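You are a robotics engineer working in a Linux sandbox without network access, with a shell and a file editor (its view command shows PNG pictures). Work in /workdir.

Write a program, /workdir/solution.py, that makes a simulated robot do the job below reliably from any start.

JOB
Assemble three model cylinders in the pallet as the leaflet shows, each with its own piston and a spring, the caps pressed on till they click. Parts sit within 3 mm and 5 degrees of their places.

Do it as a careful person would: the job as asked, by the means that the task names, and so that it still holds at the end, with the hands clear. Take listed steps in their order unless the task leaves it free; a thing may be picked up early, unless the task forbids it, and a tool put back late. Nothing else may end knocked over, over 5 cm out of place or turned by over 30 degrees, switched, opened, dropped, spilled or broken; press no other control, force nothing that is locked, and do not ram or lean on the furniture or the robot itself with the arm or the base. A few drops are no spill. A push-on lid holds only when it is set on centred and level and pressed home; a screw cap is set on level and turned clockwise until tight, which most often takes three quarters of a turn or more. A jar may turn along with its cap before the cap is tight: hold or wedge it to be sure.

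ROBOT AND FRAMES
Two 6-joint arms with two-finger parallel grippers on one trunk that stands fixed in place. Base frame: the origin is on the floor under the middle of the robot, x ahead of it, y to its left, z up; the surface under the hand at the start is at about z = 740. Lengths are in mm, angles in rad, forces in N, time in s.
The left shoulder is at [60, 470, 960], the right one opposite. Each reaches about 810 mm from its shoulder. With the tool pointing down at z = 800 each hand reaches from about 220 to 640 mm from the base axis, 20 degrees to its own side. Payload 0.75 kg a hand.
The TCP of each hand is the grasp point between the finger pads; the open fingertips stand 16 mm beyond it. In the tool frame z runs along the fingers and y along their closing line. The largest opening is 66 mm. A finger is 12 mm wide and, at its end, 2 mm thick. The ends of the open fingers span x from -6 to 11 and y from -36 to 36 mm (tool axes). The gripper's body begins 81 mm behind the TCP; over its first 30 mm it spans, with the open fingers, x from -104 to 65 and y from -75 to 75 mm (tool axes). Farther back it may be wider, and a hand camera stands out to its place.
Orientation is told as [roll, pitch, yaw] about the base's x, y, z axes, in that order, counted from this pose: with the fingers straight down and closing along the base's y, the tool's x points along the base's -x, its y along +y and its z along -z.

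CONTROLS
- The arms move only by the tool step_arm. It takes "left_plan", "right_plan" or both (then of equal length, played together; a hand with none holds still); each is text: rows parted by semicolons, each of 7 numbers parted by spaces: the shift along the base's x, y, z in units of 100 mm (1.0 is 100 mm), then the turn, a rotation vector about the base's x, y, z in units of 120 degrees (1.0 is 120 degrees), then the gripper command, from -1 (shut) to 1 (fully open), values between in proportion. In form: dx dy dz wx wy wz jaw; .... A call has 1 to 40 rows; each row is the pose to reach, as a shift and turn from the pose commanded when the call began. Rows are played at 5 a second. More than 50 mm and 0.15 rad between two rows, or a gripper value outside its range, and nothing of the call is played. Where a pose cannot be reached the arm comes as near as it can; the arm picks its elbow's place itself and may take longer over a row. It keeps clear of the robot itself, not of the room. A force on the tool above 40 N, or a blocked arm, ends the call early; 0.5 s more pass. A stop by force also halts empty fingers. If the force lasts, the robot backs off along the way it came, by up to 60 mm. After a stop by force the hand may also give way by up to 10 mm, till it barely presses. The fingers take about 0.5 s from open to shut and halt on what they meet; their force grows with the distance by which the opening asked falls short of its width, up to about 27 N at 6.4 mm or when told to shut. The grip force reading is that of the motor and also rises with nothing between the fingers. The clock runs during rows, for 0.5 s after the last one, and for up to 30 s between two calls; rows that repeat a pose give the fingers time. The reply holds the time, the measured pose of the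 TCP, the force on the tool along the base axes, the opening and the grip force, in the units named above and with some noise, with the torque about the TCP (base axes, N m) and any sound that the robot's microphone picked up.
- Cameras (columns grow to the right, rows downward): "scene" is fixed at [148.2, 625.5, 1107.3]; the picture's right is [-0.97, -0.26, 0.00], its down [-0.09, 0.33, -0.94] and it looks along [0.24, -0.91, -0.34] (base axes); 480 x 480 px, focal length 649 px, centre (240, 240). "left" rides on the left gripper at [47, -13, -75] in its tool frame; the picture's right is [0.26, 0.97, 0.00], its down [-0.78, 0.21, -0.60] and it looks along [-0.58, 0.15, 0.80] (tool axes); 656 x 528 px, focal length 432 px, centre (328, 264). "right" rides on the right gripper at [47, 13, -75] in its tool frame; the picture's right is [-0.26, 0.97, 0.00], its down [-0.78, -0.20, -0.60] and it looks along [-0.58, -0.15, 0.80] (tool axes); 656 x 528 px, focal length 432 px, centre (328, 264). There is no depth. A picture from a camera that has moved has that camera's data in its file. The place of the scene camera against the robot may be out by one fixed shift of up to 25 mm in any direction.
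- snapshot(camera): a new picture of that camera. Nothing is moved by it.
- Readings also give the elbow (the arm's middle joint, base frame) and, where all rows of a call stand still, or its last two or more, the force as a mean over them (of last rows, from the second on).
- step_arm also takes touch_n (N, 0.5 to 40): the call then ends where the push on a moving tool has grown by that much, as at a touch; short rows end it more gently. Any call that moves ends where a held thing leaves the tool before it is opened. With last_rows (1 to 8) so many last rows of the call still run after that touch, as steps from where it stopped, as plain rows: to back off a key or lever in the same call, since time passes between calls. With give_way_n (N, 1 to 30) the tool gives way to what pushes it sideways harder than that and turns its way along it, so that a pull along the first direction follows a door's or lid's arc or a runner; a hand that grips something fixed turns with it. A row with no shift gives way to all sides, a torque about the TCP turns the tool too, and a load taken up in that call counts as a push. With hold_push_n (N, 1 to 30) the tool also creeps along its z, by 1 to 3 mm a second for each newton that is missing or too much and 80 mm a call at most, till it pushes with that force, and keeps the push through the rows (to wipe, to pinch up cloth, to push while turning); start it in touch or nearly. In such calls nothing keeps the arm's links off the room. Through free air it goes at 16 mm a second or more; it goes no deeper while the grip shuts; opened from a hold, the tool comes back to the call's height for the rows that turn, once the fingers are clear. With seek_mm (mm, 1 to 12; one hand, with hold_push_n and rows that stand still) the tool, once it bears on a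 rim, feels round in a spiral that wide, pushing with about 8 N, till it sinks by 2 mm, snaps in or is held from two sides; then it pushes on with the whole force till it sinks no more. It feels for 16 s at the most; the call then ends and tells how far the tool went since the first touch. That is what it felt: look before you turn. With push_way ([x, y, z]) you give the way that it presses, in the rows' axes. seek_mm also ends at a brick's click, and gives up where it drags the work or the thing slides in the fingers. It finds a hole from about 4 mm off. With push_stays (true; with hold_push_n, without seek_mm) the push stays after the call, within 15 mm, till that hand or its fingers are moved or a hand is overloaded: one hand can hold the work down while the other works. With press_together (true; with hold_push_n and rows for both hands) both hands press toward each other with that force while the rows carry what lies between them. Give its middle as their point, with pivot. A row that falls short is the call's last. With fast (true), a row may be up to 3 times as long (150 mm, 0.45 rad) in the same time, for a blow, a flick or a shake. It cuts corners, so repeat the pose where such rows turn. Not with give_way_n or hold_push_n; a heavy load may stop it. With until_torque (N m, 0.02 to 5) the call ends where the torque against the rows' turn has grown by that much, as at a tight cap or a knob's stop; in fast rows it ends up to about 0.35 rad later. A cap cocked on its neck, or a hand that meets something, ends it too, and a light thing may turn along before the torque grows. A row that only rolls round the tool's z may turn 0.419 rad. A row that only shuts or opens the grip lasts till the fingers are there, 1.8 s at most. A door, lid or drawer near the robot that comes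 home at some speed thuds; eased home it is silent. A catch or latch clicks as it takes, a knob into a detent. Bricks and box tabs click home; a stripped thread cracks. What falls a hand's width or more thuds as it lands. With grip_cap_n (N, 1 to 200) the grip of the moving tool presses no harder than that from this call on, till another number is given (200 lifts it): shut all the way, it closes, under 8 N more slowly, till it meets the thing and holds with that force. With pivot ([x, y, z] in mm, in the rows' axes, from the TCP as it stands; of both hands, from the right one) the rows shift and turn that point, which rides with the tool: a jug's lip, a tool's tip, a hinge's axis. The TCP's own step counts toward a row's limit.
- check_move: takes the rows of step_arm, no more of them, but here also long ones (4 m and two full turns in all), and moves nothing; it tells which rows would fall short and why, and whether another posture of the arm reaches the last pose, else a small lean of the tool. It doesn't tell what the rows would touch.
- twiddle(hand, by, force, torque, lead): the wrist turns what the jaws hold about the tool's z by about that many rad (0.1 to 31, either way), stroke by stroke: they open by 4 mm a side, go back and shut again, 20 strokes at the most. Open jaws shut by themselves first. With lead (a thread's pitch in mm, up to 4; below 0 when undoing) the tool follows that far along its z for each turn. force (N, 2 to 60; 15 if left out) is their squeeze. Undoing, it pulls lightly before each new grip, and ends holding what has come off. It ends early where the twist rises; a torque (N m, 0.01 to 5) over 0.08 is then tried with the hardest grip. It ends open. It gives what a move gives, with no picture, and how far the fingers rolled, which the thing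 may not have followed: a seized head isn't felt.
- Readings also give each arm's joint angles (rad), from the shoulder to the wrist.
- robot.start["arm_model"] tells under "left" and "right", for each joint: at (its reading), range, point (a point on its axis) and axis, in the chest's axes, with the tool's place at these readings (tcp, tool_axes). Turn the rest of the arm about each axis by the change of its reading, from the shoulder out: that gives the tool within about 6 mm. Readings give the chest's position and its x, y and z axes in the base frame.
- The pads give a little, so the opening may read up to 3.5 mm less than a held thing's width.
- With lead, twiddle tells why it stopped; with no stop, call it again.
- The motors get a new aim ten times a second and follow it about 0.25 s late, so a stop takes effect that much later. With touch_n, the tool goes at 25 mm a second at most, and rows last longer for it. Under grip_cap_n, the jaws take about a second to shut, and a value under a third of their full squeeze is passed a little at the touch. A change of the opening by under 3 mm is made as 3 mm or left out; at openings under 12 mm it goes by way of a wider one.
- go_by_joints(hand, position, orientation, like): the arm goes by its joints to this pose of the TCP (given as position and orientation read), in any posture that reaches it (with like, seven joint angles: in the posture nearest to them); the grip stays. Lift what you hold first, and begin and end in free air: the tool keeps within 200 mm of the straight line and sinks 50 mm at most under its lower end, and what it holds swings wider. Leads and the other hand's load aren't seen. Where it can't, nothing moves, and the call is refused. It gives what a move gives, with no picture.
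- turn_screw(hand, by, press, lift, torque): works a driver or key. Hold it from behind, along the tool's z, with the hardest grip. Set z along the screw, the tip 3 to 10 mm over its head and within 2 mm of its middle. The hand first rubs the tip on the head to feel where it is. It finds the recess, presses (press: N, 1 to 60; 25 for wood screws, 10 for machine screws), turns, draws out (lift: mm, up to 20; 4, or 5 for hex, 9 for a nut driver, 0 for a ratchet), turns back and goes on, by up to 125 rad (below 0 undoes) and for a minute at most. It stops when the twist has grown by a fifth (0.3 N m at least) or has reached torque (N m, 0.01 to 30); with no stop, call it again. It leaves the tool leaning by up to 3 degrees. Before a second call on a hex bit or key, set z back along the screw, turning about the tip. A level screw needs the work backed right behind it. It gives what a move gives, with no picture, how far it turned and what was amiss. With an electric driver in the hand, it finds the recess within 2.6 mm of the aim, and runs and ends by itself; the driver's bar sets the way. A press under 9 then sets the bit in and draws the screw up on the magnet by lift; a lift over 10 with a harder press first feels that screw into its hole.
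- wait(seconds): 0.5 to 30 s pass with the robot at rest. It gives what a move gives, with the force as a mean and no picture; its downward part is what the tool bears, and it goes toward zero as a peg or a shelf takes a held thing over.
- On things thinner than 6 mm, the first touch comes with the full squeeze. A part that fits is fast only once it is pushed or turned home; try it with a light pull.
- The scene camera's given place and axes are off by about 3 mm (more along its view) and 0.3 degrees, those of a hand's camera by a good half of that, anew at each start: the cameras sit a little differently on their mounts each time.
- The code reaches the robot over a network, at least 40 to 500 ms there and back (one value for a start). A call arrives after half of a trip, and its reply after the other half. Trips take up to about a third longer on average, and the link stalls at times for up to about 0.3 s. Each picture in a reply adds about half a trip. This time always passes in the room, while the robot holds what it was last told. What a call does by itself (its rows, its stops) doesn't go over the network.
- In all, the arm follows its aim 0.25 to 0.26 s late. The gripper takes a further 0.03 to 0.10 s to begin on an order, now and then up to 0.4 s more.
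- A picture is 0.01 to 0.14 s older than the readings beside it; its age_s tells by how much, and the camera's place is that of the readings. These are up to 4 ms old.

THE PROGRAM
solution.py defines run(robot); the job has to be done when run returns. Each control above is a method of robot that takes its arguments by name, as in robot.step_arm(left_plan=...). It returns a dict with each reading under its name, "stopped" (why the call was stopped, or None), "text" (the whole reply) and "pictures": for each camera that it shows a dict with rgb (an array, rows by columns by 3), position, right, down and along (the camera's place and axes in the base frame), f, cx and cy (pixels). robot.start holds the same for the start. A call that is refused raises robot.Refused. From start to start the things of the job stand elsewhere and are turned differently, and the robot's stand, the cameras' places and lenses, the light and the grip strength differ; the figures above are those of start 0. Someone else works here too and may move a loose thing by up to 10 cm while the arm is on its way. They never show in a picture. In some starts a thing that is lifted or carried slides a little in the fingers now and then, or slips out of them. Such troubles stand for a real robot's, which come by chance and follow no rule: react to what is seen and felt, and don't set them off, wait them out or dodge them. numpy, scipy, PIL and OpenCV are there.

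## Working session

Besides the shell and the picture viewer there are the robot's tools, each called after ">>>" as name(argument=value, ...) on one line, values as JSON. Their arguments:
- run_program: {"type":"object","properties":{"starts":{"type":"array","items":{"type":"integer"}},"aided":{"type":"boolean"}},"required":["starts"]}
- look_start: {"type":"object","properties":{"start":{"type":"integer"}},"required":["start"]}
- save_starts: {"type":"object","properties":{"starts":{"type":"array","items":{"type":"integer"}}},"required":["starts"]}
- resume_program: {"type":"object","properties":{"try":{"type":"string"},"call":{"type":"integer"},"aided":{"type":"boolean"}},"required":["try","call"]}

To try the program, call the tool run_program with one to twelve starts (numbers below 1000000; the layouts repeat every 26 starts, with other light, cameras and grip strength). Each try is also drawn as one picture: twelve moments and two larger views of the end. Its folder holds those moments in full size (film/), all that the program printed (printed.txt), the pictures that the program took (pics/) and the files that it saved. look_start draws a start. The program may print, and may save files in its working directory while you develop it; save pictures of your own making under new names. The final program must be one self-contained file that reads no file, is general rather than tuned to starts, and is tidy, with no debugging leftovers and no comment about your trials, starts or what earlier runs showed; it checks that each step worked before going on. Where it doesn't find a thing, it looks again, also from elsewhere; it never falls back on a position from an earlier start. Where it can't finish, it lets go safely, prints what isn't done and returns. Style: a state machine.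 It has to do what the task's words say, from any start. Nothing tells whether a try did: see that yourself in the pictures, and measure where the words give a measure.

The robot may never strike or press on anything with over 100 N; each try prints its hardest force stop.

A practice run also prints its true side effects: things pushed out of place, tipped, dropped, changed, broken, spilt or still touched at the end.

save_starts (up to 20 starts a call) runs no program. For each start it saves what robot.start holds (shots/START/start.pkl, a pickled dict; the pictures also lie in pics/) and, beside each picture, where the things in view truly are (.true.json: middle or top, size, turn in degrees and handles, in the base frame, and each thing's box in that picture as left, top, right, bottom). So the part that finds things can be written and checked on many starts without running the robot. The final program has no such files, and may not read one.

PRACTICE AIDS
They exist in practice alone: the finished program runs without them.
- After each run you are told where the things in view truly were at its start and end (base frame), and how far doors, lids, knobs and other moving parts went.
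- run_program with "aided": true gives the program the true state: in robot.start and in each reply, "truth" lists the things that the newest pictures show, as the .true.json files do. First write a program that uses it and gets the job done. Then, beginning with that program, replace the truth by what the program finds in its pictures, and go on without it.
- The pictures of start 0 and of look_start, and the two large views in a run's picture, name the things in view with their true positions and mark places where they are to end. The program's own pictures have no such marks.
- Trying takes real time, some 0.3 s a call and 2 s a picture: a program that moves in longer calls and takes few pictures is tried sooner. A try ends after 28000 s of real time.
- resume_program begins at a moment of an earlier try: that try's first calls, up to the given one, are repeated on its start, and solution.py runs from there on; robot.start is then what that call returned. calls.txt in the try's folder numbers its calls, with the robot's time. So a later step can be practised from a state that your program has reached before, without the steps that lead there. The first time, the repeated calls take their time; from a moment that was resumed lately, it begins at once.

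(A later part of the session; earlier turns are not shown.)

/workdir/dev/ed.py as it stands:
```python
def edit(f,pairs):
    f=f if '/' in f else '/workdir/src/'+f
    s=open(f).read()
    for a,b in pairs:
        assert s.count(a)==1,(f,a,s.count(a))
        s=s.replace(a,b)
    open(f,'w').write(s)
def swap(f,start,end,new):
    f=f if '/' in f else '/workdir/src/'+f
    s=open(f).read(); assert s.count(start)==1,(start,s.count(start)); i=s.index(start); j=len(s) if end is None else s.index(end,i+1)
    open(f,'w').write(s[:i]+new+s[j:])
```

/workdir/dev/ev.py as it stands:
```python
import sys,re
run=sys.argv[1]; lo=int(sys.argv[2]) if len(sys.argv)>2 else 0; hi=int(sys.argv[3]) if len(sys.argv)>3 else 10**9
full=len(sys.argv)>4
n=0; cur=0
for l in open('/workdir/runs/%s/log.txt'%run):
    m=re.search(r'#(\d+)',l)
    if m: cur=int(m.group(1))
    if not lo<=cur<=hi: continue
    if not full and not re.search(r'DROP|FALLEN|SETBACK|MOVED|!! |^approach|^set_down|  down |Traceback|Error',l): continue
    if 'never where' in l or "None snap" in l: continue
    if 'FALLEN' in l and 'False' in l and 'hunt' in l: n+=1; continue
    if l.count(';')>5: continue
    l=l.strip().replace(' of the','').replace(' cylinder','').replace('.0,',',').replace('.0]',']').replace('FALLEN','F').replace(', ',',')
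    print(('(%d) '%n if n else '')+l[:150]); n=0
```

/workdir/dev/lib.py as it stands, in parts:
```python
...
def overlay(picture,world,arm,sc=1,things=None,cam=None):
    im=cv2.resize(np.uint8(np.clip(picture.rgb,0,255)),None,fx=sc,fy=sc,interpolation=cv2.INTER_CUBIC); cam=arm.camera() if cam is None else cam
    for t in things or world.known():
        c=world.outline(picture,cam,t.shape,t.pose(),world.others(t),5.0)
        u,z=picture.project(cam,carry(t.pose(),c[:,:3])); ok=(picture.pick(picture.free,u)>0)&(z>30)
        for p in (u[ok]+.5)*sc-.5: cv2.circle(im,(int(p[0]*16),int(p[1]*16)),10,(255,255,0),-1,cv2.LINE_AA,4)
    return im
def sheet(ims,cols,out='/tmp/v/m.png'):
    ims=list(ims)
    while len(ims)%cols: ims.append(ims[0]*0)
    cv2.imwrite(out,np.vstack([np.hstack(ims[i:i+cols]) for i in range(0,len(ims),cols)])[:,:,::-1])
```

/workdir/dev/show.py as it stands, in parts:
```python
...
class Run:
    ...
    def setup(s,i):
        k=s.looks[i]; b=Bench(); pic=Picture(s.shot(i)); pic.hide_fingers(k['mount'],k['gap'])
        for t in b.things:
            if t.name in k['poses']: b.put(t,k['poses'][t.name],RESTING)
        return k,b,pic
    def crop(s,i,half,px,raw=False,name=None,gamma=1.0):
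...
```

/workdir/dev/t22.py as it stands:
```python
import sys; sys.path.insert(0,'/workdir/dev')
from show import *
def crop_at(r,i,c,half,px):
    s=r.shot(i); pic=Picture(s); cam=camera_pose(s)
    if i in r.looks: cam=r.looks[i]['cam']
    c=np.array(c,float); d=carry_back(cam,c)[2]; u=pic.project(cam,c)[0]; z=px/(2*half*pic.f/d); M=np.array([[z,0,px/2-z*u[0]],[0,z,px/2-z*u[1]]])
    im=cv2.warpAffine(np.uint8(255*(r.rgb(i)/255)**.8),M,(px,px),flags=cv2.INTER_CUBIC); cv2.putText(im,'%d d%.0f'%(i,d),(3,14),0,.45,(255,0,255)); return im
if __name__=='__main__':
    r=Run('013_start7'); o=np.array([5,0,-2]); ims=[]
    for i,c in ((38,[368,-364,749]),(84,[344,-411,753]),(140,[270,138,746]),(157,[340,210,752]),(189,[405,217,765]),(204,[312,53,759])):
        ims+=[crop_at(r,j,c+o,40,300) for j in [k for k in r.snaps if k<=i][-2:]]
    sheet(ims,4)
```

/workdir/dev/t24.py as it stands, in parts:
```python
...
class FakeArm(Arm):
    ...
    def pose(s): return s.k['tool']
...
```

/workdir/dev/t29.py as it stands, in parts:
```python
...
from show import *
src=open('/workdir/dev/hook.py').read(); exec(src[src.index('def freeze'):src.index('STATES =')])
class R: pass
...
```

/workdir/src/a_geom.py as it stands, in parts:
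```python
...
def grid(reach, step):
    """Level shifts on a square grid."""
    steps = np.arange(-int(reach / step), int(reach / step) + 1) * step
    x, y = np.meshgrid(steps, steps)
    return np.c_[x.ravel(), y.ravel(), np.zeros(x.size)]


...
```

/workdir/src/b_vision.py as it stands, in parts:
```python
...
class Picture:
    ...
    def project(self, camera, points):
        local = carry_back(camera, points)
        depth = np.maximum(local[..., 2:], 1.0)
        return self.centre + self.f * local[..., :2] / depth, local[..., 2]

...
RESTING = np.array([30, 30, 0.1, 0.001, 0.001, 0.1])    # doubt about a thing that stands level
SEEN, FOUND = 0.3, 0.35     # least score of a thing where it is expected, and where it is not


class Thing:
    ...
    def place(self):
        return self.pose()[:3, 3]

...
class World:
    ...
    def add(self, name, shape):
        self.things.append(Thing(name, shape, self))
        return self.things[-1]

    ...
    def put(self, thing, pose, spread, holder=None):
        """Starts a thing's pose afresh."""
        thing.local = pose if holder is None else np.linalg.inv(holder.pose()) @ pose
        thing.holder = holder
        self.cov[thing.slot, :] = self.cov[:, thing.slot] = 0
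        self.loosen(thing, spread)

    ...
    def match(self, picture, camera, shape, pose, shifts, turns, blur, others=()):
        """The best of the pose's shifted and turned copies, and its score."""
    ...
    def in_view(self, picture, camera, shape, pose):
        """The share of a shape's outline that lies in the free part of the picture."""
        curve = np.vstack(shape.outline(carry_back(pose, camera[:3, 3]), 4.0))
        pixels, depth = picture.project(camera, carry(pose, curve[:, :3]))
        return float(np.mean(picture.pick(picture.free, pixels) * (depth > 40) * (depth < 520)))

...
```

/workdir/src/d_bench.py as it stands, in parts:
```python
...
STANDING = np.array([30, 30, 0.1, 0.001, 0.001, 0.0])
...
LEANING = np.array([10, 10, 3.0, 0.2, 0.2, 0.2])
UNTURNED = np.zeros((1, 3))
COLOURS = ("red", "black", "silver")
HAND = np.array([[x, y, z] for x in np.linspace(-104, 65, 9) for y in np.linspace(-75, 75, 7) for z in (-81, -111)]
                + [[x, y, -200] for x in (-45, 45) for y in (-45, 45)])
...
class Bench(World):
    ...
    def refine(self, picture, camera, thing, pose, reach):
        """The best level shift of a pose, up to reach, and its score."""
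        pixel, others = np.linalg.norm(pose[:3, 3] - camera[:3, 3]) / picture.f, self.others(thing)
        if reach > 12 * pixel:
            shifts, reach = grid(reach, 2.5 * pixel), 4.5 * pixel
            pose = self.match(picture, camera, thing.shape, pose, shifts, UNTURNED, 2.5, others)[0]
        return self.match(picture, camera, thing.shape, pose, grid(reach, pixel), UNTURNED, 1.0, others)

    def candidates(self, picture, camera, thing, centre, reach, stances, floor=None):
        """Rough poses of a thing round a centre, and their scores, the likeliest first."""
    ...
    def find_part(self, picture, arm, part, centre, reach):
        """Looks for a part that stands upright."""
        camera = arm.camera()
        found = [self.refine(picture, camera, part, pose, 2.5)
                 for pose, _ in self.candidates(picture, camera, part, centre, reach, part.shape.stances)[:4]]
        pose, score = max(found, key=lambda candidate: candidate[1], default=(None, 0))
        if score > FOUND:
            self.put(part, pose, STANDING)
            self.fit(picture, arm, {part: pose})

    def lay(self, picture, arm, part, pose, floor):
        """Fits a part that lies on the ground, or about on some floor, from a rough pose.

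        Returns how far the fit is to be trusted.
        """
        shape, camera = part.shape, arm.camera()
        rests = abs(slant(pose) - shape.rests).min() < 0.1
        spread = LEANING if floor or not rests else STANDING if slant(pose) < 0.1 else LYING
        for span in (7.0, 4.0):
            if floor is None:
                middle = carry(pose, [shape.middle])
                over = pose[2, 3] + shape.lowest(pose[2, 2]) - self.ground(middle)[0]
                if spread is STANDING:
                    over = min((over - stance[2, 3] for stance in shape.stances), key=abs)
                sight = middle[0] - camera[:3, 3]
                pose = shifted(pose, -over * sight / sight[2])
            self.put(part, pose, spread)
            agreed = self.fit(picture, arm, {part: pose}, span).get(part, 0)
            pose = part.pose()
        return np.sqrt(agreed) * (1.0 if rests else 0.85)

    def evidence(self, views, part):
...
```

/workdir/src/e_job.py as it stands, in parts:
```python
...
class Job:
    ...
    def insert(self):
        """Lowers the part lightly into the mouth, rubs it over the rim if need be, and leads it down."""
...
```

View /tmp/v/m.png

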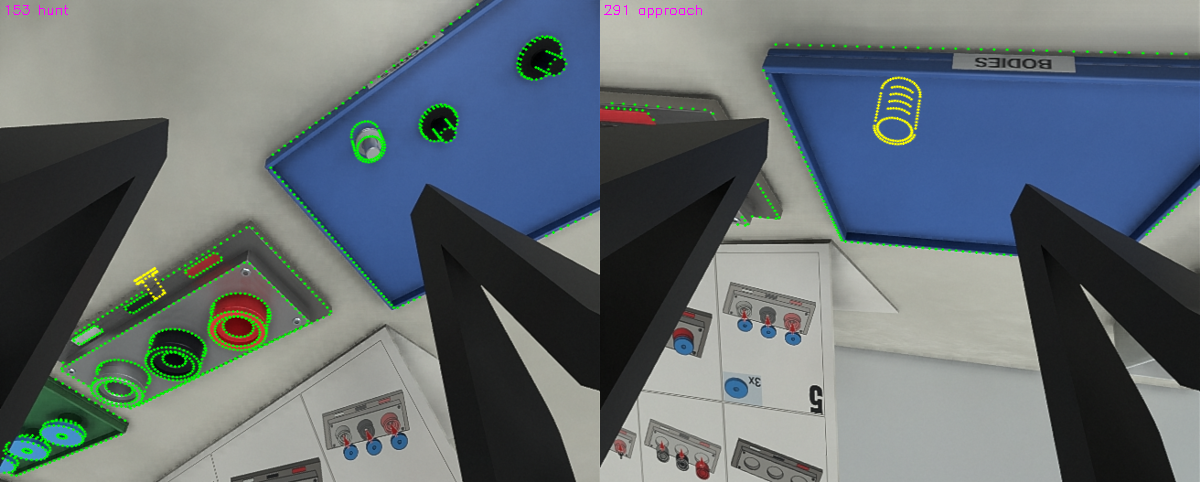

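```bash
cd /workdir; cat > dev/t34.py <<'E'
"""survey: scores of true parts and of the best phantom"""
from t24 import *
import collections
res=collections.defaultdict(list)
for name in sys.argv[1:]:
    r=Run(name); last=max(i for i,k in r.looks.items() if k['state'] in('survey','find_pallet'))
    for i,k in sorted(r.looks.items()):
        if k['state']!='survey' or not any('body' in n for n in k['poses']): continue
        k,b,pic=r.setup(i); cam=k['cam']; col='blue' if k['side']=='left' else 'green'
        if b.trays[col].local is None or all(p.local is None for p in b.stock[col]): continue
        for p in b.stock[col]:
            if p.local is not None and b.in_view(pic,cam,p.shape,p.pose())>.8: res[p.shape.kind+p.shape.colour+' true'].append(b.refine(pic,cam,p,p.pose(),1.5)[1])
        if any(p.local is None for p in b.stock[col]): continue
        for p in {(p.shape.kind,p.shape.colour):p for p in b.stock[col]}.values():
            g=b.add('ghost',p.shape)
            f=[b.refine(pic,cam,g,pose,2.5) for pose,_ in b.candidates(pic,cam,g,b.trays[col].place(),100,p.shape.stances)[:4]]
            res[p.shape.kind+p.shape.colour+' ghost'].append(max([x[1] for x in f],default=0))
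for k,v in sorted(res.items()): v=np.sort(v).round(2); print(k,len(v),v[:10] if 'true' in k else v[-10:], 'median',np.median(v))
E
python3 dev/t34.py 010_start5 012_start10 012_start14 012_start21 013_start7 013_start12 015_start1 016_start4 016_start11 017_start6 018_start8 018_start13
```

```text
bodyblack ghost 20 [0.11 0.11 0.12 0.13 0.13 0.14 0.15 0.16 0.2  0.22] median 0.11
bodyblack true 24 [0.71 0.72 0.72 0.73 0.74 0.74 0.75 0.75 0.76 0.76] median 0.78
bodyred ghost 20 [0.22 0.22 0.23 0.23 0.23 0.26 0.26 0.27 0.28 0.28] median 0.215
bodyred true 21 [0.84 0.85 0.85 0.86 0.87 0.87 0.88 0.88 0.88 0.89] median 0.89
bodysilver ghost 20 [0.2  0.21 0.23 0.23 0.25 0.26 0.29 0.31 0.34 0.35] median 0.2
bodysilver true 24 [0.72 0.74 0.76 0.77 0.77 0.77 0.77 0.78 0.78 0.78] median 0.8
capcyan ghost 24 [0.51 0.51 0.51 0.53 0.55 0.55 0.56 0.56 0.59 0.59] median 0.495
capcyan true 60 [0.8  0.82 0.82 0.82 0.83 0.83 0.84 0.84 0.84 0.84] median 0.89
pistonblack ghost 20 [0.18 0.19 0.22 0.24 0.3  0.4  0.48 0.63 0.64 0.64] median 0.16999999999999998
pistonblack true 48 [0.62 0.62 0.62 0.62 0.63 0.63 0.63 0.64 0.64 0.64] median 0.67
pistonsilver ghost 20 [0.24 0.25 0.25 0.25 0.26 0.28 0.28 0.29 0.29 0.3 ] median 0.24
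pistonsilver true 12 [0.57 0.71 0.72 0.72 0.73 0.73 0.74 0.75 0.75 0.75] median 0.735
springwire ghost 24 [0.41 0.41 0.41 0.42 0.43 0.43 0.44 0.44 0.75 0.75] median 0.395
springwire true 66 [0.39 0.44 0.58 0.62 0.63 0.65 0.66 0.68 0.69 0.69] median 0.72
```

```bash
cd /workdir; cat > /tmp/a.py <<'E'
import sys; sys.path.insert(0,'/workdir/dev')
from t24 import *
ims=[]
for name in '010_start5 012_start10 012_start14 012_start21 013_start7 013_start12 015_start1 016_start4 016_start11 017_start6 018_start8 018_start13'.split():
    r=Run(name)
    for i,k in sorted(r.looks.items()):
        if k['state']!='survey' or k['side']!='left' or sum('body' in n or 'piston' in n for n in k['poses'])<6: continue
        k,b,pic=r.setup(i); cam=k['cam']; p=b.pistons[0]; g=b.add('ghost',p.shape)
        f=max([b.refine(pic,cam,g,pose,2.5) for pose,_ in b.candidates(pic,cam,g,b.trays['blue'].place(),100,p.shape.stances)[:4]],key=lambda x:x[1],default=(0,0))
        if f[1]>.38:
            b.put(g,f[0],RESTING); print(name,i,round(f[1],2),f[0][:3,3].round()); im=overlay(pic,b,FakeArm(k),2,[g]); u=pic.project(cam,g.place())[0]*2
            ims.append(cv2.getRectSubPix(im,(240,240),(float(u[0]),float(u[1]))))
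sheet(ims,5)
E
python3 /tmp/a.py
```

```text
010_start5 8 0.63 [479. 252. 745.]
012_start10 8 0.48 [517. 253. 745.]
013_start12 8 0.64 [477. 206. 745.]
017_start6 8 0.64 [447. 250. 745.]
018_start8 8 0.4 [485. 252. 745.]
```

View /tmp/v/m.png

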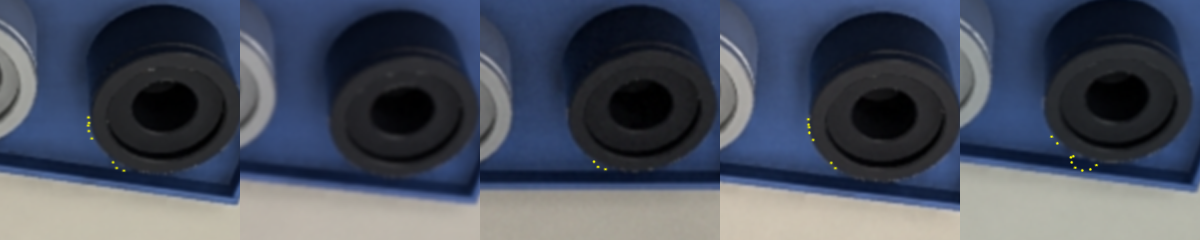

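```bash
cd /workdir; python3 - <<'E'
import sys; sys.path.insert(0,'dev')
from ed import *
edit('d_bench.py',[
("""        found = [self.refine(picture, camera, part, pose, 2.5)
                 for pose, _ in self.candidates(picture, camera, part, centre, reach, part.shape.stances)[:4]]
        pose, score = max(found, key=lambda candidate: candidate[1], default=(None, 0))
        if score > FOUND:
""","""        found = [self.match(picture, camera, part.shape, pose, grid(2.5, 0.5), UNTURNED, 1.0)
                 for pose, _ in self.candidates(picture, camera, part, centre, reach, part.shape.stances)[:4]]
        pose, score = max(found, key=lambda candidate: candidate[1], default=(None, 0))
        if score > UNMISTAKABLE[part.shape.kind]:
"""),
("""UNTURNED = np.zeros((1, 3))
""","""UNTURNED = np.zeros((1, 3))
UNMISTAKABLE = {"body": 0.5, "piston": 0.45, "spring": 0.53, "cap": 0.68}      # scores in the open
"""),
("""        return np.sqrt(agreed) * (1.0 if rests else 0.85)
""","""        return np.sqrt(agreed) * (1.15 if spread is STANDING else 1.0 if rests else 0.85)
"""),
])
E
sed -i 's/b.refine(pic,cam,g,pose,2.5)/b.match(pic,cam,g.shape,pose,grid(2.5,.5),UNTURNED,1.0)/; s/b.refine(pic,cam,p,p.pose(),1.5)/b.match(pic,cam,p.shape,p.pose(),grid(1.5,.5),UNTURNED,1.0)/' dev/t34.py
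python3 dev/t34.py 010_start5 012_start10 012_start14 012_start21 013_start7 013_start12 015_start1 016_start4 016_start11 017_start6 018_start8 018_start13
```

```text
bodyblack ghost 20 [0.11 0.11 0.12 0.12 0.13 0.13 0.15 0.16 0.21 0.22] median 0.11
bodyblack true 24 [0.72 0.72 0.73 0.73 0.74 0.75 0.75 0.75 0.75 0.76] median 0.78
bodyred ghost 20 [0.22 0.22 0.22 0.22 0.22 0.23 0.24 0.25 0.25 0.25] median 0.22
bodyred true 21 [0.84 0.86 0.86 0.86 0.87 0.87 0.88 0.88 0.88 0.89] median 0.89
bodysilver ghost 20 [0.22 0.23 0.26 0.26 0.27 0.27 0.29 0.31 0.34 0.36] median 0.22
bodysilver true 24 [0.71 0.73 0.76 0.76 0.77 0.77 0.77 0.78 0.78 0.78] median 0.8
capcyan ghost 24 [0.21 0.21 0.22 0.22 0.23 0.23 0.23 0.23 0.23 0.23] median 0.21
capcyan true 60 [0.8  0.81 0.82 0.82 0.82 0.84 0.84 0.84 0.84 0.85] median 0.89
pistonblack ghost 20 [0.15 0.16 0.16 0.16 0.18 0.19 0.19 0.19 0.2  0.24] median 0.15
pistonblack true 48 [0.62 0.62 0.62 0.62 0.63 0.64 0.64 0.64 0.64 0.65] median 0.68
pistonsilver ghost 20 [0.26 0.26 0.26 0.26 0.27 0.28 0.28 0.29 0.29 0.3 ] median 0.255
pistonsilver true 12 [0.57 0.71 0.72 0.72 0.73 0.73 0.74 0.75 0.75 0.75] median 0.735
springwire ghost 24 [0.36 0.38 0.39 0.42 0.42 0.42 0.45 0.46 0.75 0.75] median 0.35
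springwire true 66 [0.3  0.32 0.57 0.62 0.63 0.66 0.67 0.68 0.69 0.69] median 0.72
```

```bash
cd /workdir; python3 - <<'E'
import sys; sys.path.insert(0,'dev')
from ed import *
edit('d_bench.py',[
("""UNMISTAKABLE = {"body": 0.5, "piston": 0.45, "spring": 0.53, "cap": 0.68}      # scores in the open
""",""),
("UNMISTAKABLE[part.shape.kind]","PLAIN"),])
edit('b_vision.py',[("""SEEN, FOUND = 0.3, 0.35     # least score of a thing where it is expected, and where it is not
""","""SEEN, FOUND, PLAIN = 0.3, 0.35, 0.52    # least score of a thing: where expected, near there, anywhere
""")])
E
dev/build.sh dev/hook.py; rm -rf src_v2; cp -r src src_v2; df -h /workdir | tail -1; du -sh runs
```

```text
2003 solution.py
/dev/vda        252G  3.3G   78G   4% /
1.8G	runs
```

>>> run_program(starts=[15,16,17,18,19,20], aided=true)

```text
start 15: the program ran to its end; ended at 1149 s after 363 calls; force stops 0; side effects: none; picture: runs/019_start15/film.png
truly, at the start (base frame, mm): wide-bore body middle [410.0, -1.0, 757.0], turned 91.0 degrees; wide piston middle [343.0, 53.0, 754.0], turned 91.0 degrees; return spring middle [324.0, -478.0, 751.0], turned -80.0 degrees; narrow-bore body middle [409.0, 109.0, 757.0], turned 91.0 degrees; narrow piston middle [367.0, -1.0, 754.0], turned 111.0 degrees; return spring middle [338.0, -380.0, 751.0], turned 90.0 degrees; wide-bore body middle [410.0, 54.0, 757.0], turned 91.0 degrees; wide piston middle [342.0, 108.0, 754.0], turned 91.0 degrees; return spring middle [358.0, -449.0, 751.0], turned 1.0 degrees; cylinder cap middle [405.0, -435.0, 759.0], turned 90.0 degrees; cylinder cap middle [405.0, -490.0, 759.0], turned 90.0 degrees; cylinder cap middle [405.0, -380.0, 759.0], turned 90.0 degrees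; assembly pallet middle [378.0, -190.0, 752.0], turned -90.0 degrees; upper coils middle [338.0, -380.0, 759.0], slid to 0.0 (shut 0.0, open 8.0); blue parts tray middle [378.0, 54.0, 746.0], turned -89.0 degrees; upper coils middle [358.0, -449.0, 759.0], slid to 0.0 (shut 0.0, open 8.0)
truly, at the end (base frame, mm): wide-bore body middle [378.0, -127.0, 767.0], turned 85.0 degrees; wide piston middle [378.0, -127.0, 766.0], turned 80.0 degrees; narrow-bore body middle [378.0, -190.0, 767.0], turned 74.0 degrees; narrow piston middle [378.0, -191.0, 766.0], turned 95.0 degrees; wide-bore body middle [378.0, -254.0, 767.0], turned 68.0 degrees; wide piston middle [378.0, -254.0, 766.0], turned 65.0 degrees; cylinder cap middle [378.0, -190.0, 781.0], turned 140.0 degrees; cylinder cap middle [378.0, -254.0, 781.0], turned 128.0 degrees; cylinder cap middle [378.0, -127.0, 781.0], turned 129.0 degrees; green parts tray middle [371.0, -435.0, 749.0], turned -90.0 degrees; shirt basket middle [500.0, 345.0, 765.0], turned -90.0 degrees; assembly pallet middle [378.0, -190.0, 752.0], turned -90.0 degrees; blue t-shirt middle [502.0, -719.0, 780.0], its own corners (two of the hem, then the upper outer ends) [[546.0, -778.0, 745.0], [498.0, -742.0, 745.0], [509.0, -620.0, 745.0], [585.0, -758.0, 745.0]], the middle of its top edge [495.0, -694.0, 801.0], 17% lying open; shirt basket middle [500.0, -715.0, 765.0], turned -90.0 degrees; leaflet middle [625.0, -149.0, 873.0], turned -92.0 degrees; blue parts tray middle [378.0, 54.0, 746.0], turned -89.0 degrees
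truly, parts that move: upper coils slides from 0 (shut) to 8 (open) mm: 0 at the start, 0 to 2.5 on the way, 2.4 at the end
   !! #74 stopped in row 6 (right hand): the held thing left the tool; the commanded pose is now the measured one None
All three cylinders are assembled.
calls 364 t 1149 cpu 110 {'SETBACK': 3, 'MOVED': 0, 'FALLEN': 2, 'set_down': 0}

start 16: the program ran to its end; ended at 2221 s after 536 calls; force stops 1, the hardest at 40 N; side effects: none; picture: runs/019_start16/film.png
truly, at the start (base frame, mm): wide-bore body middle [405.0, 50.0, 757.0], turned 90.0 degrees; wide piston middle [338.0, 105.0, 754.0], turned 90.0 degrees; return spring middle [358.0, -425.0, 751.0], turned 114.0 degrees; narrow-bore body middle [405.0, 160.0, 757.0], turned 90.0 degrees; narrow piston middle [338.0, 50.0, 754.0], turned 90.0 degrees; return spring middle [355.0, -331.0, 751.0], turned -172.0 degrees; wide-bore body middle [405.0, 105.0, 757.0], turned 90.0 degrees; wide piston middle [338.0, 160.0, 754.0], turned 90.0 degrees; return spring middle [360.0, -383.0, 751.0], turned 177.0 degrees; cylinder cap middle [405.0, -385.0, 759.0], turned 90.0 degrees; cylinder cap middle [405.0, -440.0, 759.0], turned 90.0 degrees; cylinder cap middle [405.0, -330.0, 759.0], turned 90.0 degrees; blue parts tray middle [373.0, 105.0, 746.0], turned -90.0 degrees; assembly pallet middle [378.0, -140.0, 752.0], turned -90.0 degrees; leaflet middle [581.0, -167.0, 873.0], turned -93.0 degrees; upper coils middle [355.0, -331.0, 759.0], slid to 0.0 (shut 0.0, open 8.0)
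truly, at the end (base frame, mm): wide-bore body middle [378.0, -76.0, 767.0], turned 81.0 degrees; narrow-bore body middle [378.0, -140.0, 767.0], turned 72.0 degrees; wide-bore body middle [378.0, -204.0, 767.0], turned 54.0 degrees; wide piston middle [378.0, -76.0, 766.0], turned 81.0 degrees; cylinder cap middle [378.0, -140.0, 781.0], turned 137.0 degrees; cylinder cap middle [378.0, -204.0, 781.0], turned 123.0 degrees; cylinder cap middle [405.0, -330.0, 759.0], turned 90.0 degrees; green parts tray middle [373.0, -385.0, 749.0], turned -90.0 degrees; orange t-shirt middle [502.0, 391.0, 780.0], its own corners (two of the hem, then the upper outer ends) [[546.0, 332.0, 745.0], [498.0, 368.0, 745.0], [509.0, 490.0, 745.0], [585.0, 352.0, 745.0]], the middle of its top edge [495.0, 416.0, 801.0], 17% lying open; shirt basket middle [500.0, 395.0, 765.0], turned -90.0 degrees; blue t-shirt middle [502.0, -669.0, 780.0], its own corners (two of the hem, then the upper outer ends) [[546.0, -728.0, 745.0], [498.0, -692.0, 745.0], [509.0, -570.0, 745.0], [585.0, -708.0, 745.0]], the middle of its top edge [495.0, -644.0, 801.0], 17% lying open; shirt basket middle [500.0, -665.0, 765.0], turned -90.0 degrees; assembly pallet middle [378.0, -140.0, 752.0], turned -90.0 degrees; leaflet middle [584.0, -166.0, 873.0], turned -93.0 degrees; blue parts tray middle [373.0, 105.0, 746.0], turned -90.0 degrees
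truly, parts that move: upper coils slides from 0 (shut) to 8 (open) mm: 0 at the start, 0 to 2.5 on the way, -0 at the end
   !! #63 stopped in row 5 (right hand): the held thing left the tool; the commanded pose is now the measured one None
   !! #265 stopped in row 21 (right hand): the held thing left the tool; the commanded pose is now the measured one None
   !! #316 stopped in row 3 (right hand): the force on the tool passed its limit at 40 N (the readings are from after the stop); the commanded pose is now the measured one None
   !! #389 stopped in row 7 (right hand): the held thing left the tool; the commanded pose is now the measured one None
Not done: the spring of the red cylinder is not fitted (it is nowhere to be seen).
Not done: the cap of the red cylinder is not fitted (an earlier step is not done).
calls 537 t 2221 cpu 415 {'SETBACK': 9, 'MOVED': 0, 'FALLEN': 44, 'set_down': 4}

start 17: the program ran to its end; ended at 1364 s after 406 calls; force stops 0; side effects: none; picture: runs/019_start17/film.png
truly, at the start (base frame, mm): wide-bore body middle [505.0, 100.0, 757.0], turned 90.0 degrees; wide piston middle [438.0, 155.0, 754.0], turned 90.0 degrees; return spring middle [438.0, -390.0, 751.0], turned 90.0 degrees; narrow-bore body middle [505.0, 210.0, 757.0], turned 90.0 degrees; narrow piston middle [427.0, 121.0, 754.0], turned 23.0 degrees; wide-bore body middle [505.0, 155.0, 757.0], turned 90.0 degrees; wide piston middle [438.0, 210.0, 754.0], turned 90.0 degrees; return spring middle [441.0, -354.0, 751.0], turned -14.0 degrees; cylinder cap middle [505.0, -335.0, 759.0], turned 90.0 degrees; cylinder cap middle [505.0, -390.0, 759.0], turned 90.0 degrees; cylinder cap middle [505.0, -280.0, 759.0], turned 90.0 degrees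; assembly pallet middle [478.0, -90.0, 752.0], turned -90.0 degrees; blue parts tray middle [473.0, 155.0, 746.0], turned -90.0 degrees; upper coils middle [438.0, -280.0, 759.0], slid to 0.0 (shut 0.0, open 8.0); upper coils middle [441.0, -354.0, 759.0], slid to 0.0 (shut 0.0, open 8.0); green parts tray middle [473.0, -335.0, 749.0], turned -90.0 degrees
truly, at the end (base frame, mm): wide-bore body middle [477.0, -26.0, 767.0], turned 93.0 degrees; return spring middle [477.0, -90.0, 765.0], turned 121.0 degrees; narrow-bore body middle [477.0, -90.0, 767.0], turned 3.0 degrees; return spring middle [477.0, -155.0, 765.0], turned 100.0 degrees; wide-bore body middle [477.0, -154.0, 767.0], turned 5.0 degrees; wide piston middle [478.0, -154.0, 766.0], turned 3.0 degrees; return spring middle [476.0, -27.0, 765.0], turned 15.0 degrees; cylinder cap middle [477.0, -154.0, 781.0], turned 95.0 degrees; cylinder cap middle [477.0, -90.0, 781.0], turned 121.0 degrees; cylinder cap middle [477.0, -26.0, 781.0], turned 98.0 degrees; green parts tray middle [471.0, -335.0, 749.0], turned -91.0 degrees; shirt basket middle [600.0, 445.0, 765.0], turned -90.0 degrees; upper coils middle [477.0, -155.0, 771.0], slid to 2.4 (shut 0.0, open 8.0); blue t-shirt middle [602.0, -619.0, 780.0], its own corners (two of the hem, then the upper outer ends) [[646.0, -678.0, 745.0], [598.0, -642.0, 745.0], [609.0, -520.0, 745.0], [685.0, -658.0, 745.0]], the middle of its top edge [595.0, -594.0, 801.0], 17% lying open; blue parts tray middle [473.0, 155.0, 746.0], turned -90.0 degrees; shirt basket middle [600.0, -615.0, 765.0], turned -90.0 degrees
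truly, parts that move: upper coils slides from 0 (shut) to 8 (open) mm: 0 at the start, 0 to 2.5 on the way, 2.4 at the end
All three cylinders are assembled.
calls 407 t 1364 cpu 89 {'SETBACK': 0, 'MOVED': 2, 'FALLEN': 0, 'set_down': 5}

start 18: the program ran to its end; ended at 1201 s after 361 calls; force stops 0; side effects: none; picture: runs/019_start18/film.png
truly, at the start (base frame, mm): wide-bore body middle [455.0, 0.0, 757.0], turned 90.0 degrees; wide piston middle [388.0, 55.0, 754.0], turned 90.0 degrees; return spring middle [388.0, -490.0, 751.0], turned 90.0 degrees; narrow-bore body middle [467.0, 111.0, 757.0], turned -10.0 degrees; narrow piston middle [388.0, 0.0, 754.0], turned 90.0 degrees; return spring middle [388.0, -380.0, 751.0], turned 90.0 degrees; wide-bore body middle [455.0, 55.0, 757.0], turned 90.0 degrees; wide piston middle [388.0, 110.0, 754.0], turned 90.0 degrees; return spring middle [391.0, -414.0, 751.0], turned -134.0 degrees; cylinder cap middle [455.0, -435.0, 759.0], turned 90.0 degrees; cylinder cap middle [455.0, -490.0, 759.0], turned 90.0 degrees; cylinder cap middle [455.0, -380.0, 759.0], turned 90.0 degrees; blue parts tray middle [423.0, 55.0, 746.0], turned -90.0 degrees; assembly pallet middle [428.0, -190.0, 752.0], turned -90.0 degrees; upper coils middle [388.0, -380.0, 759.0], slid to 0.0 (shut 0.0, open 8.0); upper coils middle [391.0, -414.0, 759.0], slid to 0.0 (shut 0.0, open 8.0)
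truly, at the end (base frame, mm): wide-bore body middle [428.0, -126.0, 767.0], turned 80.0 degrees; return spring middle [428.0, -253.0, 765.0], turned 108.0 degrees; narrow-bore body middle [428.0, -189.0, 767.0], turned -89.0 degrees; narrow piston middle [428.0, -189.0, 766.0], turned 72.0 degrees; return spring middle [428.0, -190.0, 765.0], turned 113.0 degrees; wide-bore body middle [428.0, -254.0, 767.0], turned 62.0 degrees; return spring middle [427.0, -127.0, 765.0], turned -100.0 degrees; cylinder cap middle [428.0, -254.0, 781.0], turned 84.0 degrees; cylinder cap middle [428.0, -189.0, 781.0], turned 161.0 degrees; cylinder cap middle [428.0, -126.0, 781.0], turned 90.0 degrees; green parts tray middle [422.0, -434.0, 749.0], turned -90.0 degrees; upper coils middle [428.0, -253.0, 771.0], slid to 2.4 (shut 0.0, open 8.0); shirt basket middle [550.0, 345.0, 765.0], turned -90.0 degrees; upper coils middle [428.0, -190.0, 771.0], slid to 2.4 (shut 0.0, open 8.0); assembly pallet middle [428.0, -190.0, 752.0], turned -90.0 degrees; upper coils middle [427.0, -127.0, 771.0], slid to 2.4 (shut 0.0, open 8.0)
truly, parts that move: upper coils slides from 0 (shut) to 8 (open) mm: 0 at the start, 0 to 3.8 on the way, 2.4 at the end
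All three cylinders are assembled.
calls 362 t 1201 cpu 99 {'SETBACK': 2, 'MOVED': 0, 'FALLEN': 3, 'set_down': 1}

start 19: the program ran to its end; ended at 1368 s after 404 calls; force stops 0; side effects: none; picture: runs/019_start19/film.png
truly, at the start (base frame, mm): wide-bore body middle [405.0, 100.0, 757.0], turned 90.0 degrees; wide piston middle [360.0, 159.0, 754.0], turned -71.0 degrees; return spring middle [351.0, -380.0, 751.0], turned 123.0 degrees; narrow-bore body middle [405.0, 210.0, 757.0], turned 90.0 degrees; narrow piston middle [338.0, 100.0, 754.0], turned 90.0 degrees; return spring middle [357.0, -296.0, 751.0], turned -128.0 degrees; wide-bore body middle [405.0, 155.0, 757.0], turned 90.0 degrees; wide piston middle [338.0, 210.0, 754.0], turned 90.0 degrees; return spring middle [338.0, -335.0, 751.0], turned 90.0 degrees; cylinder cap middle [405.0, -335.0, 759.0], turned 90.0 degrees; cylinder cap middle [405.0, -390.0, 759.0], turned 90.0 degrees; cylinder cap middle [405.0, -280.0, 759.0], turned 90.0 degrees; blue parts tray middle [373.0, 155.0, 746.0], turned -90.0 degrees; assembly pallet middle [378.0, -90.0, 752.0], turned -90.0 degrees; upper coils middle [357.0, -296.0, 759.0], slid to 0.0 (shut 0.0, open 8.0); upper coils middle [338.0, -335.0, 759.0], slid to 0.0 (shut 0.0, open 8.0)
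truly, at the end (base frame, mm): wide-bore body middle [377.0, -26.0, 767.0], turned 83.0 degrees; wide piston middle [377.0, -154.0, 766.0], turned -139.0 degrees; narrow-bore body middle [377.0, -90.0, 767.0], turned 56.0 degrees; narrow piston middle [378.0, -90.0, 766.0], turned 92.0 degrees; wide-bore body middle [378.0, -154.0, 767.0], turned 18.0 degrees; wide piston middle [378.0, -26.0, 766.0], turned 76.0 degrees; cylinder cap middle [378.0, -154.0, 781.0], turned 98.0 degrees; cylinder cap middle [377.0, -90.0, 781.0], turned 126.0 degrees; cylinder cap middle [377.0, -26.0, 781.0], turned 116.0 degrees; orange t-shirt middle [502.0, 441.0, 780.0], its own corners (two of the hem, then the upper outer ends) [[546.0, 382.0, 745.0], [498.0, 418.0, 745.0], [509.0, 540.0, 745.0], [585.0, 402.0, 745.0]], the middle of its top edge [495.0, 466.0, 801.0], 17% lying open; green parts tray middle [372.0, -335.0, 749.0], turned -90.0 degrees; shirt basket middle [500.0, 445.0, 765.0], turned -90.0 degrees; blue t-shirt middle [502.0, -619.0, 780.0], its own corners (two of the hem, then the upper outer ends) [[546.0, -678.0, 745.0], [498.0, -642.0, 745.0], [509.0, -520.0, 745.0], [585.0, -658.0, 745.0]], the middle of its top edge [495.0, -594.0, 801.0], 17% lying open; shirt basket middle [500.0, -615.0, 765.0], turned -90.0 degrees; blue parts tray middle [373.0, 155.0, 746.0], turned -90.0 degrees; assembly pallet middle [378.0, -90.0, 752.0], turned -90.0 degrees
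truly, parts that move: upper coils slides from 0 (shut) to 8 (open) mm: 0 at the start, 0 to 2.5 on the way, 2.5 at the end
All three cylinders are assembled.
calls 405 t 1368 cpu 91 {'SETBACK': 3, 'MOVED': 3, 'FALLEN': 0, 'set_down': 3}

start 20: the program ran to its end; ended at 1030 s after 312 calls; force stops 0; side effects: none; picture: runs/019_start20/film.png
truly, at the start (base frame, mm): wide-bore body middle [455.0, 150.0, 757.0], turned 90.0 degrees; wide piston middle [388.0, 205.0, 754.0], turned 90.0 degrees; return spring middle [388.0, -340.0, 751.0], turned 90.0 degrees; narrow-bore body middle [455.0, 260.0, 757.0], turned 90.0 degrees; narrow piston middle [406.0, 173.0, 754.0], turned 9.0 degrees; return spring middle [388.0, -230.0, 751.0], turned 90.0 degrees; wide-bore body middle [455.0, 205.0, 757.0], turned 90.0 degrees; wide piston middle [394.0, 251.0, 754.0], turned -136.0 degrees; return spring middle [383.0, -299.0, 751.0], turned 178.0 degrees; cylinder cap middle [455.0, -285.0, 759.0], turned 90.0 degrees; cylinder cap middle [455.0, -340.0, 759.0], turned 90.0 degrees; cylinder cap middle [455.0, -230.0, 759.0], turned 90.0 degrees; assembly pallet middle [428.0, -40.0, 752.0], turned -90.0 degrees; upper coils middle [388.0, -230.0, 759.0], slid to 0.0 (shut 0.0, open 8.0); upper coils middle [383.0, -299.0, 759.0], slid to 0.0 (shut 0.0, open 8.0); leaflet middle [633.0, -59.0, 873.0], turned -89.0 degrees
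truly, at the end (base frame, mm): wide-bore body middle [428.0, 23.0, 767.0], turned 76.0 degrees; return spring middle [427.0, 23.0, 765.0], turned 115.0 degrees; narrow-bore body middle [428.0, -40.0, 767.0], turned 66.0 degrees; narrow piston middle [428.0, -41.0, 766.0], turned -10.0 degrees; wide-bore body middle [428.0, -105.0, 767.0], turned 85.0 degrees; wide piston middle [428.0, 24.0, 766.0], turned -161.0 degrees; return spring middle [382.0, -300.0, 751.0], turned 178.0 degrees; cylinder cap middle [428.0, -105.0, 781.0], turned 96.0 degrees; cylinder cap middle [454.0, -341.0, 759.0], turned 90.0 degrees; cylinder cap middle [428.0, 23.0, 781.0], turned 113.0 degrees; upper coils middle [382.0, -300.0, 759.0], slid to 0.0 (shut 0.0, open 8.0); green parts tray middle [422.0, -286.0, 749.0], turned -90.0 degrees; orange t-shirt middle [552.0, 491.0, 780.0], its own corners (two of the hem, then the upper outer ends) [[596.0, 432.0, 745.0], [548.0, 468.0, 745.0], [559.0, 590.0, 745.0], [635.0, 452.0, 745.0]], the middle of its top edge [545.0, 516.0, 801.0], 17% lying open; shirt basket middle [550.0, 495.0, 765.0], turned -90.0 degrees; blue t-shirt middle [552.0, -569.0, 780.0], its own corners (two of the hem, then the upper outer ends) [[596.0, -628.0, 745.0], [548.0, -592.0, 745.0], [559.0, -470.0, 745.0], [635.0, -608.0, 745.0]], the middle of its top edge [545.0, -544.0, 801.0], 17% lying open; shirt basket middle [550.0, -565.0, 765.0], turned -90.0 degrees
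truly, parts that move: upper coils slides from 0 (shut) to 8 (open) mm: 0 at the start, 0 to 2.5 on the way, 0 at the end
   !! #187 stopped in row 24 (right hand): the held thing left the tool; the commanded pose is now the measured one None
Not done: the piston of the black cylinder is not fitted (it is out of the fingers' reach).
Not done: the spring of the black cylinder is not fitted (an earlier step is not done).
Not done: the cap of the black cylinder is not fitted (an earlier step is not done).
calls 313 t 1029 cpu 88 {'SETBACK': 5, 'MOVED': 1, 'FALLEN': 2, 'set_down': 0}
```

```bash
cd /workdir; for s in 15 16 17 18 19 20; do echo "-- $s"; python3 dev/ev.py 019_start$s | grep -vE "aside None sl0|^down|set_down|aside 2 sl0" | cut -c1-130 | head -30; done
```

```text
-- 15
!! #74 stopped in row 6 (right hand): the held thing left the tool; the commanded pose is now the measured one None
SETBACK #76 recover black body: the hand was stopped again and again
F #80 hunt 12s ([398,97,757],0) [([403,100,757],0)]
F #82 examine 12s ([398,98,757],0) [([403,100,757],0)]
SETBACK #295 verify cap black: it would not sit in its place
approach #295 t=970 right lean 10 open 52 aside None sl1
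-- 16
!! #63 stopped in row 5 (right hand): the held thing left the tool; the commanded pose is now the measured one None
SETBACK #65 recover silver body: the hand was stopped again and again
F #69 hunt 14s ([402,105,758],0) [([404,103,757],0)]
F #71 examine 13s ([402,106,758],0) [([404,103,757],0)]
!! #265 stopped in row 21 (right hand): the held thing left the tool; the commanded pose is now the measured one None
SETBACK #267 recover spring red: the hand was stopped again and again
F #271 hunt 5s ([394,-317,757],62) [([286,-245,748],90)]
F #274 examine 6s False [([286,-245,748],90)]
F #276 examine 6s False [([286,-245,748],90)]
F #278 examine 6s False [([286,-245,748],90)]
F #280 hunt 6s ([282,-246,748],90) [([286,-245,748],90)]
F #282 examine 6s ([281,-246,748],90) [([286,-245,748],90)]
approach #282 t=1117 right lean -75 open 28 aside 1 sl90
F #304 examine 5s ([280,-242,747],41) [([285,-241,748],90)]
approach #304 t=1202 right lean 15 open 28 aside None sl41
F #306 approach 3s ([280,-243,748],92) [([285,-241,748],90)]
SETBACK #306 approach spring red: it is out fingers' reach
approach #306 t=1212 right lean -80 open 28 aside 1 sl92
!! #316 stopped in row 3 (right hand): the force on the tool passed its limit at 40 N (the readings are from after the stop); the 
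SETBACK #318 recover spring red: the hand was stopped again and again
F #321 hunt 6s ([249,-206,751],42) [([254,-202,748],90)]
F #325 examine 5s ([249,-205,748],91) [([254,-202,748],90)]
approach #325 t=1296 right lean -90 open 28 aside 1 sl91
F #351 examine 5s ([246,-200,748],91) [([252,-198,748],90)]
approach #351 t=1407 right lean -90 open 28 aside 1 sl91
F #377 examine 5s ([246,-198,748],91) [([253,-197,748],90)]
approach #377 t=1518 right lean -90 open 28 aside 1 sl91
!! #389 stopped in row 7 (right hand): the held thing left the tool; the commanded pose is now the measured one None
SETBACK #391 recover spring red: the hand was stopped again and again
F #396 hunt 4s ([224,-195,748],90) [([230,-194,748],90)]
-- 17
MOVED #382 bring cap black 0.56->0.67 d[-0.6 -0.1  0.2 -1.1  5.4] off[-4.  -0.2 52.3] sl3.6
-- 18
SETBACK #43 approach silver body: it is out fingers' reach
F #229 approach 3s ([385,-492,756],23) [([388,-490,751],0)]
F #239 hunt 8s ([390,-494,753],90) [([390,-489,751],0)]
F #241 examine 7s ([389,-492,755],0) [([390,-489,751],0)]
-- 19
SETBACK #128 insert piston black: it would not go in
MOVED #217 lift spring silver 0.57->0.72 d[ -1.7  -0.9   2.1   4.6 -15.4] off[ -18.1 -141.3   13. ] sl16.5
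SETBACK #217 put_aside spring silver: it would not stay straight in the fingers
MOVED #266 align spring red 0.78->0.97 d[ 8.5 -0.6  3.9  2.8 25.9] off[-3.8 -4.9 23.6] sl25.6
SETBACK #266 align spring red: it could not be lined up
MOVED #268 bring spring red 0.64->0.80 d[ -8.4   0.6  -4.2  -0.8 -28.5] off[ 2.6  4.9 58.2] sl27.8
-- 20
MOVED #108 verify piston black 0.69->0.87 d[  4.4  -4.7  -2.1 -10.9 -10.1] off[ 4.3 -4.9  0. ] sl14.9
SETBACK #108 verify piston black: it would not sit in its place
!! #187 stopped in row 24 (right hand): the held thing left the tool; the commanded pose is now the measured one None
SETBACK #189 recover spring red: the hand was stopped again and again
F #192 hunt 5s ([344,-84,750],0) [([349,-82,746],0)]
F #194 examine 4s ([345,-83,750],0) [([349,-82,746],0)]
SETBACK #211 insert spring red: it would not go in
SETBACK #244 verify cap red: it would not sit in its place
approach #244 t=830 left lean 10 open 52 aside None sl1
```

```bash
cd /workdir; python3 dev/ev.py 019_start16 282 392 full | grep -vE "^same|^plan|^miss|^hunt|^examine" | sed 's/host s-1.00 a-1.00//; s/off\[.*\] sl/sl/' | cut -c1-120; python3 - <<'E'
import sys; sys.path.insert(0,'/workdir/dev')
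from t22 import *
r=Run('019_start16')
idx=[i for i in r.snaps if 283<i<316]; print(idx)
sheet([r.crop(i,30,240) for i in idx[:10]],5)
E
```

```text
look #282 r n6 gap 65.5
F #282 examine 6s ([281,-246,748],90) [([286,-245,748],90)]
approach #282 t=1117 right lean -75 open 28 aside 1 sl90
look #284 r n7 gap 65.5 part s0.70 a0.79 host s0.74 a0.79 d[ 0.2 -0.1 -0.   0.1 -0.1]
pick #284 t=1128
look #287 r n4 gap 27.4 part s0.79 a0.73  d[-0.  -0.  -0.1 -0.1  0.1]
ease #288 err [ 1.8 -0.6  1.9] F4
lift #291 t=1165
look #293 r n4 gap 14.8 part s0.96 a0.71  d[ 0.6 -0.2  0.3  0.1  0.8]
set_down #293 t=1167
down 1.9s lam -74 tool 33 head 43 tilt 88 at [ 286. -239.  747.] low 739
look #295 r n5 gap 14.8 part s0.97 a0.70  d[-0.  -0.   0.1  0.   0.2]
down 2.0s lam -74 tool 33 head 43 tilt 88 at [ 286. -239.  747.] low 739
ease #298 err [-0.8  1.2  1.8] F2
look #302 r n6 gap 65.8 part s0.40 a0.47 host s0.81 a0.88 d[ 1.6 -1.1 -0.   0.   0. ]
look #304 r n6 gap 65.8
F #304 examine 5s ([280,-242,747],41) [([285,-241,748],90)]
approach #304 t=1202 right lean 15 open 28 aside None sl41
look #306 r n5 gap 65.8 part s0.23 a-1.00  d[-0.1  0.1 -0.1  0.  -0. ]
F #306 approach 3s ([280,-243,748],92) [([285,-241,748],90)]
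SETBACK #306 approach spring red: it is out fingers' reach
approach #306 t=1212 right lean -80 open 28 aside 1 sl92
look #308 r n7 gap 65.8 part s0.67 a0.65 host s0.78 a0.85 d[-0.3  0.2 -0.1  0.  -0. ]
pick #308 t=1220
look #311 r n4 gap 27.8 part s0.72 a0.65  d[-0.3  0.3 -0.   0.1 -0.1]
ease #312 err [ 0.7 -1.8  1.8] F14
lift #315 t=1258
!! #316 stopped in row 3 (right hand): the force on the tool passed its limit at 40 N (the readings are from after the s
recover #316 t=1260
SETBACK #318 recover spring red: the hand was stopped again and again
look #321 r n10 gap 66.0
F #321 hunt 6s ([249,-206,751],42) [([254,-202,748],90)]
look #325 l n1 gap 65.7
F #325 examine 5s ([249,-205,748],91) [([254,-202,748],90)]
approach #325 t=1296 right lean -90 open 28 aside 1 sl91
look #329 r n7 gap 66.0 part s0.62 a0.61 host s0.84 a0.90 d[-0.9  0.1  0.1  0.1 -0.1]
pick #329 t=1319
look #332 r n2 gap 28.1 part s0.74 a0.62  d[-0.   0.2 -0.1 -0.2  0.1]
ease #333 err [-0.7 -1.6  1.5] F10
lift #336 t=1357
look #338 r n1 gap 14.8 part s0.97 a0.57  d[-1.3  0.1  0.1  0.   1.3]
set_down #338 t=1359
down 1.9s lam -88 tool 30 head 51 tilt 89 at [ 254. -195.  748.] low 740
look #340 r n1 gap 14.8 part s0.98 a0.71  d[-0.1 -0.2  0.2 -0.1  0.7]
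down 2.1s lam -88 tool 30 head 51 tilt 89 at [ 254. -195.  747.] low 739
ease #343 err [0.3 1.9 1.6] F6
look #347 r n5 gap 65.8 part s0.31 a0.51 host s0.53 a0.88 d[ 1.3 -0.6 -0.   0.   0. ]
look #351 l n1 gap 65.7
F #351 examine 5s ([246,-200,748],91) [([252,-198,748],90)]
approach #351 t=1407 right lean -90 open 28 aside 1 sl91
look #355 r n7 gap 65.8 part s0.67 a0.62 host s0.84 a0.87 d[-0.4 -0.5 -0.2  0.  -0. ]
pick #355 t=1430
look #358 r n2 gap 27.9 part s0.74 a0.64  d[ 0.1  0.1 -0.  -0.1  0.1]
ease #359 err [ 1.9 -1.1  1.7] F9
lift #362 t=1468
look #364 r n1 gap 14.8 part s0.93 a0.75  d[-0.7 -0.1  0.3  0.   0.6]
set_down #364 t=1470
down 2.1s lam -89 tool 30 head 51 tilt 90 at [ 251. -192.  747.] low 739
look #366 r n1 gap 14.8 part s0.97 a0.72  d[-0.1 -0.   0.2  0.   0.3]
down 1.9s lam -89 tool 30 head 51 tilt 89 at [ 251. -192.  747.] low 739
ease #369 err [0.3 2.1 2.2] F7
look #373 r n4 gap 65.8 part s0.32 a0.35 host s0.33 a1.00 d[ 4.2 -3.2 -0.   0.   0. ]
look #377 l n1 gap 65.7
F #377 examine 5s ([246,-198,748],91) [([253,-197,748],90)]
approach #377 t=1518 right lean -90 open 28 aside 1 sl91
look #381 r n7 gap 65.8 part s0.61 a0.75 host s0.85 a0.92 d[ 0.2  0.2  0.1  0.  -0. ]
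pick #381 t=1541
look #384 r n2 gap 27.8 part s0.68 a0.66  d[ 0.  -0.1 -0.1 -0.3  0.2]
ease #385 err [ 1.5 -1.7  1.9] F9
lift #388 t=1579
!! #389 stopped in row 7 (right hand): the held thing left the tool; the commanded pose is now the measured one None
recover #389 t=1581
SETBACK #391 recover spring red: the hand was stopped again and again
[284, 287, 293, 295, 302, 304, 306, 308, 311]
```

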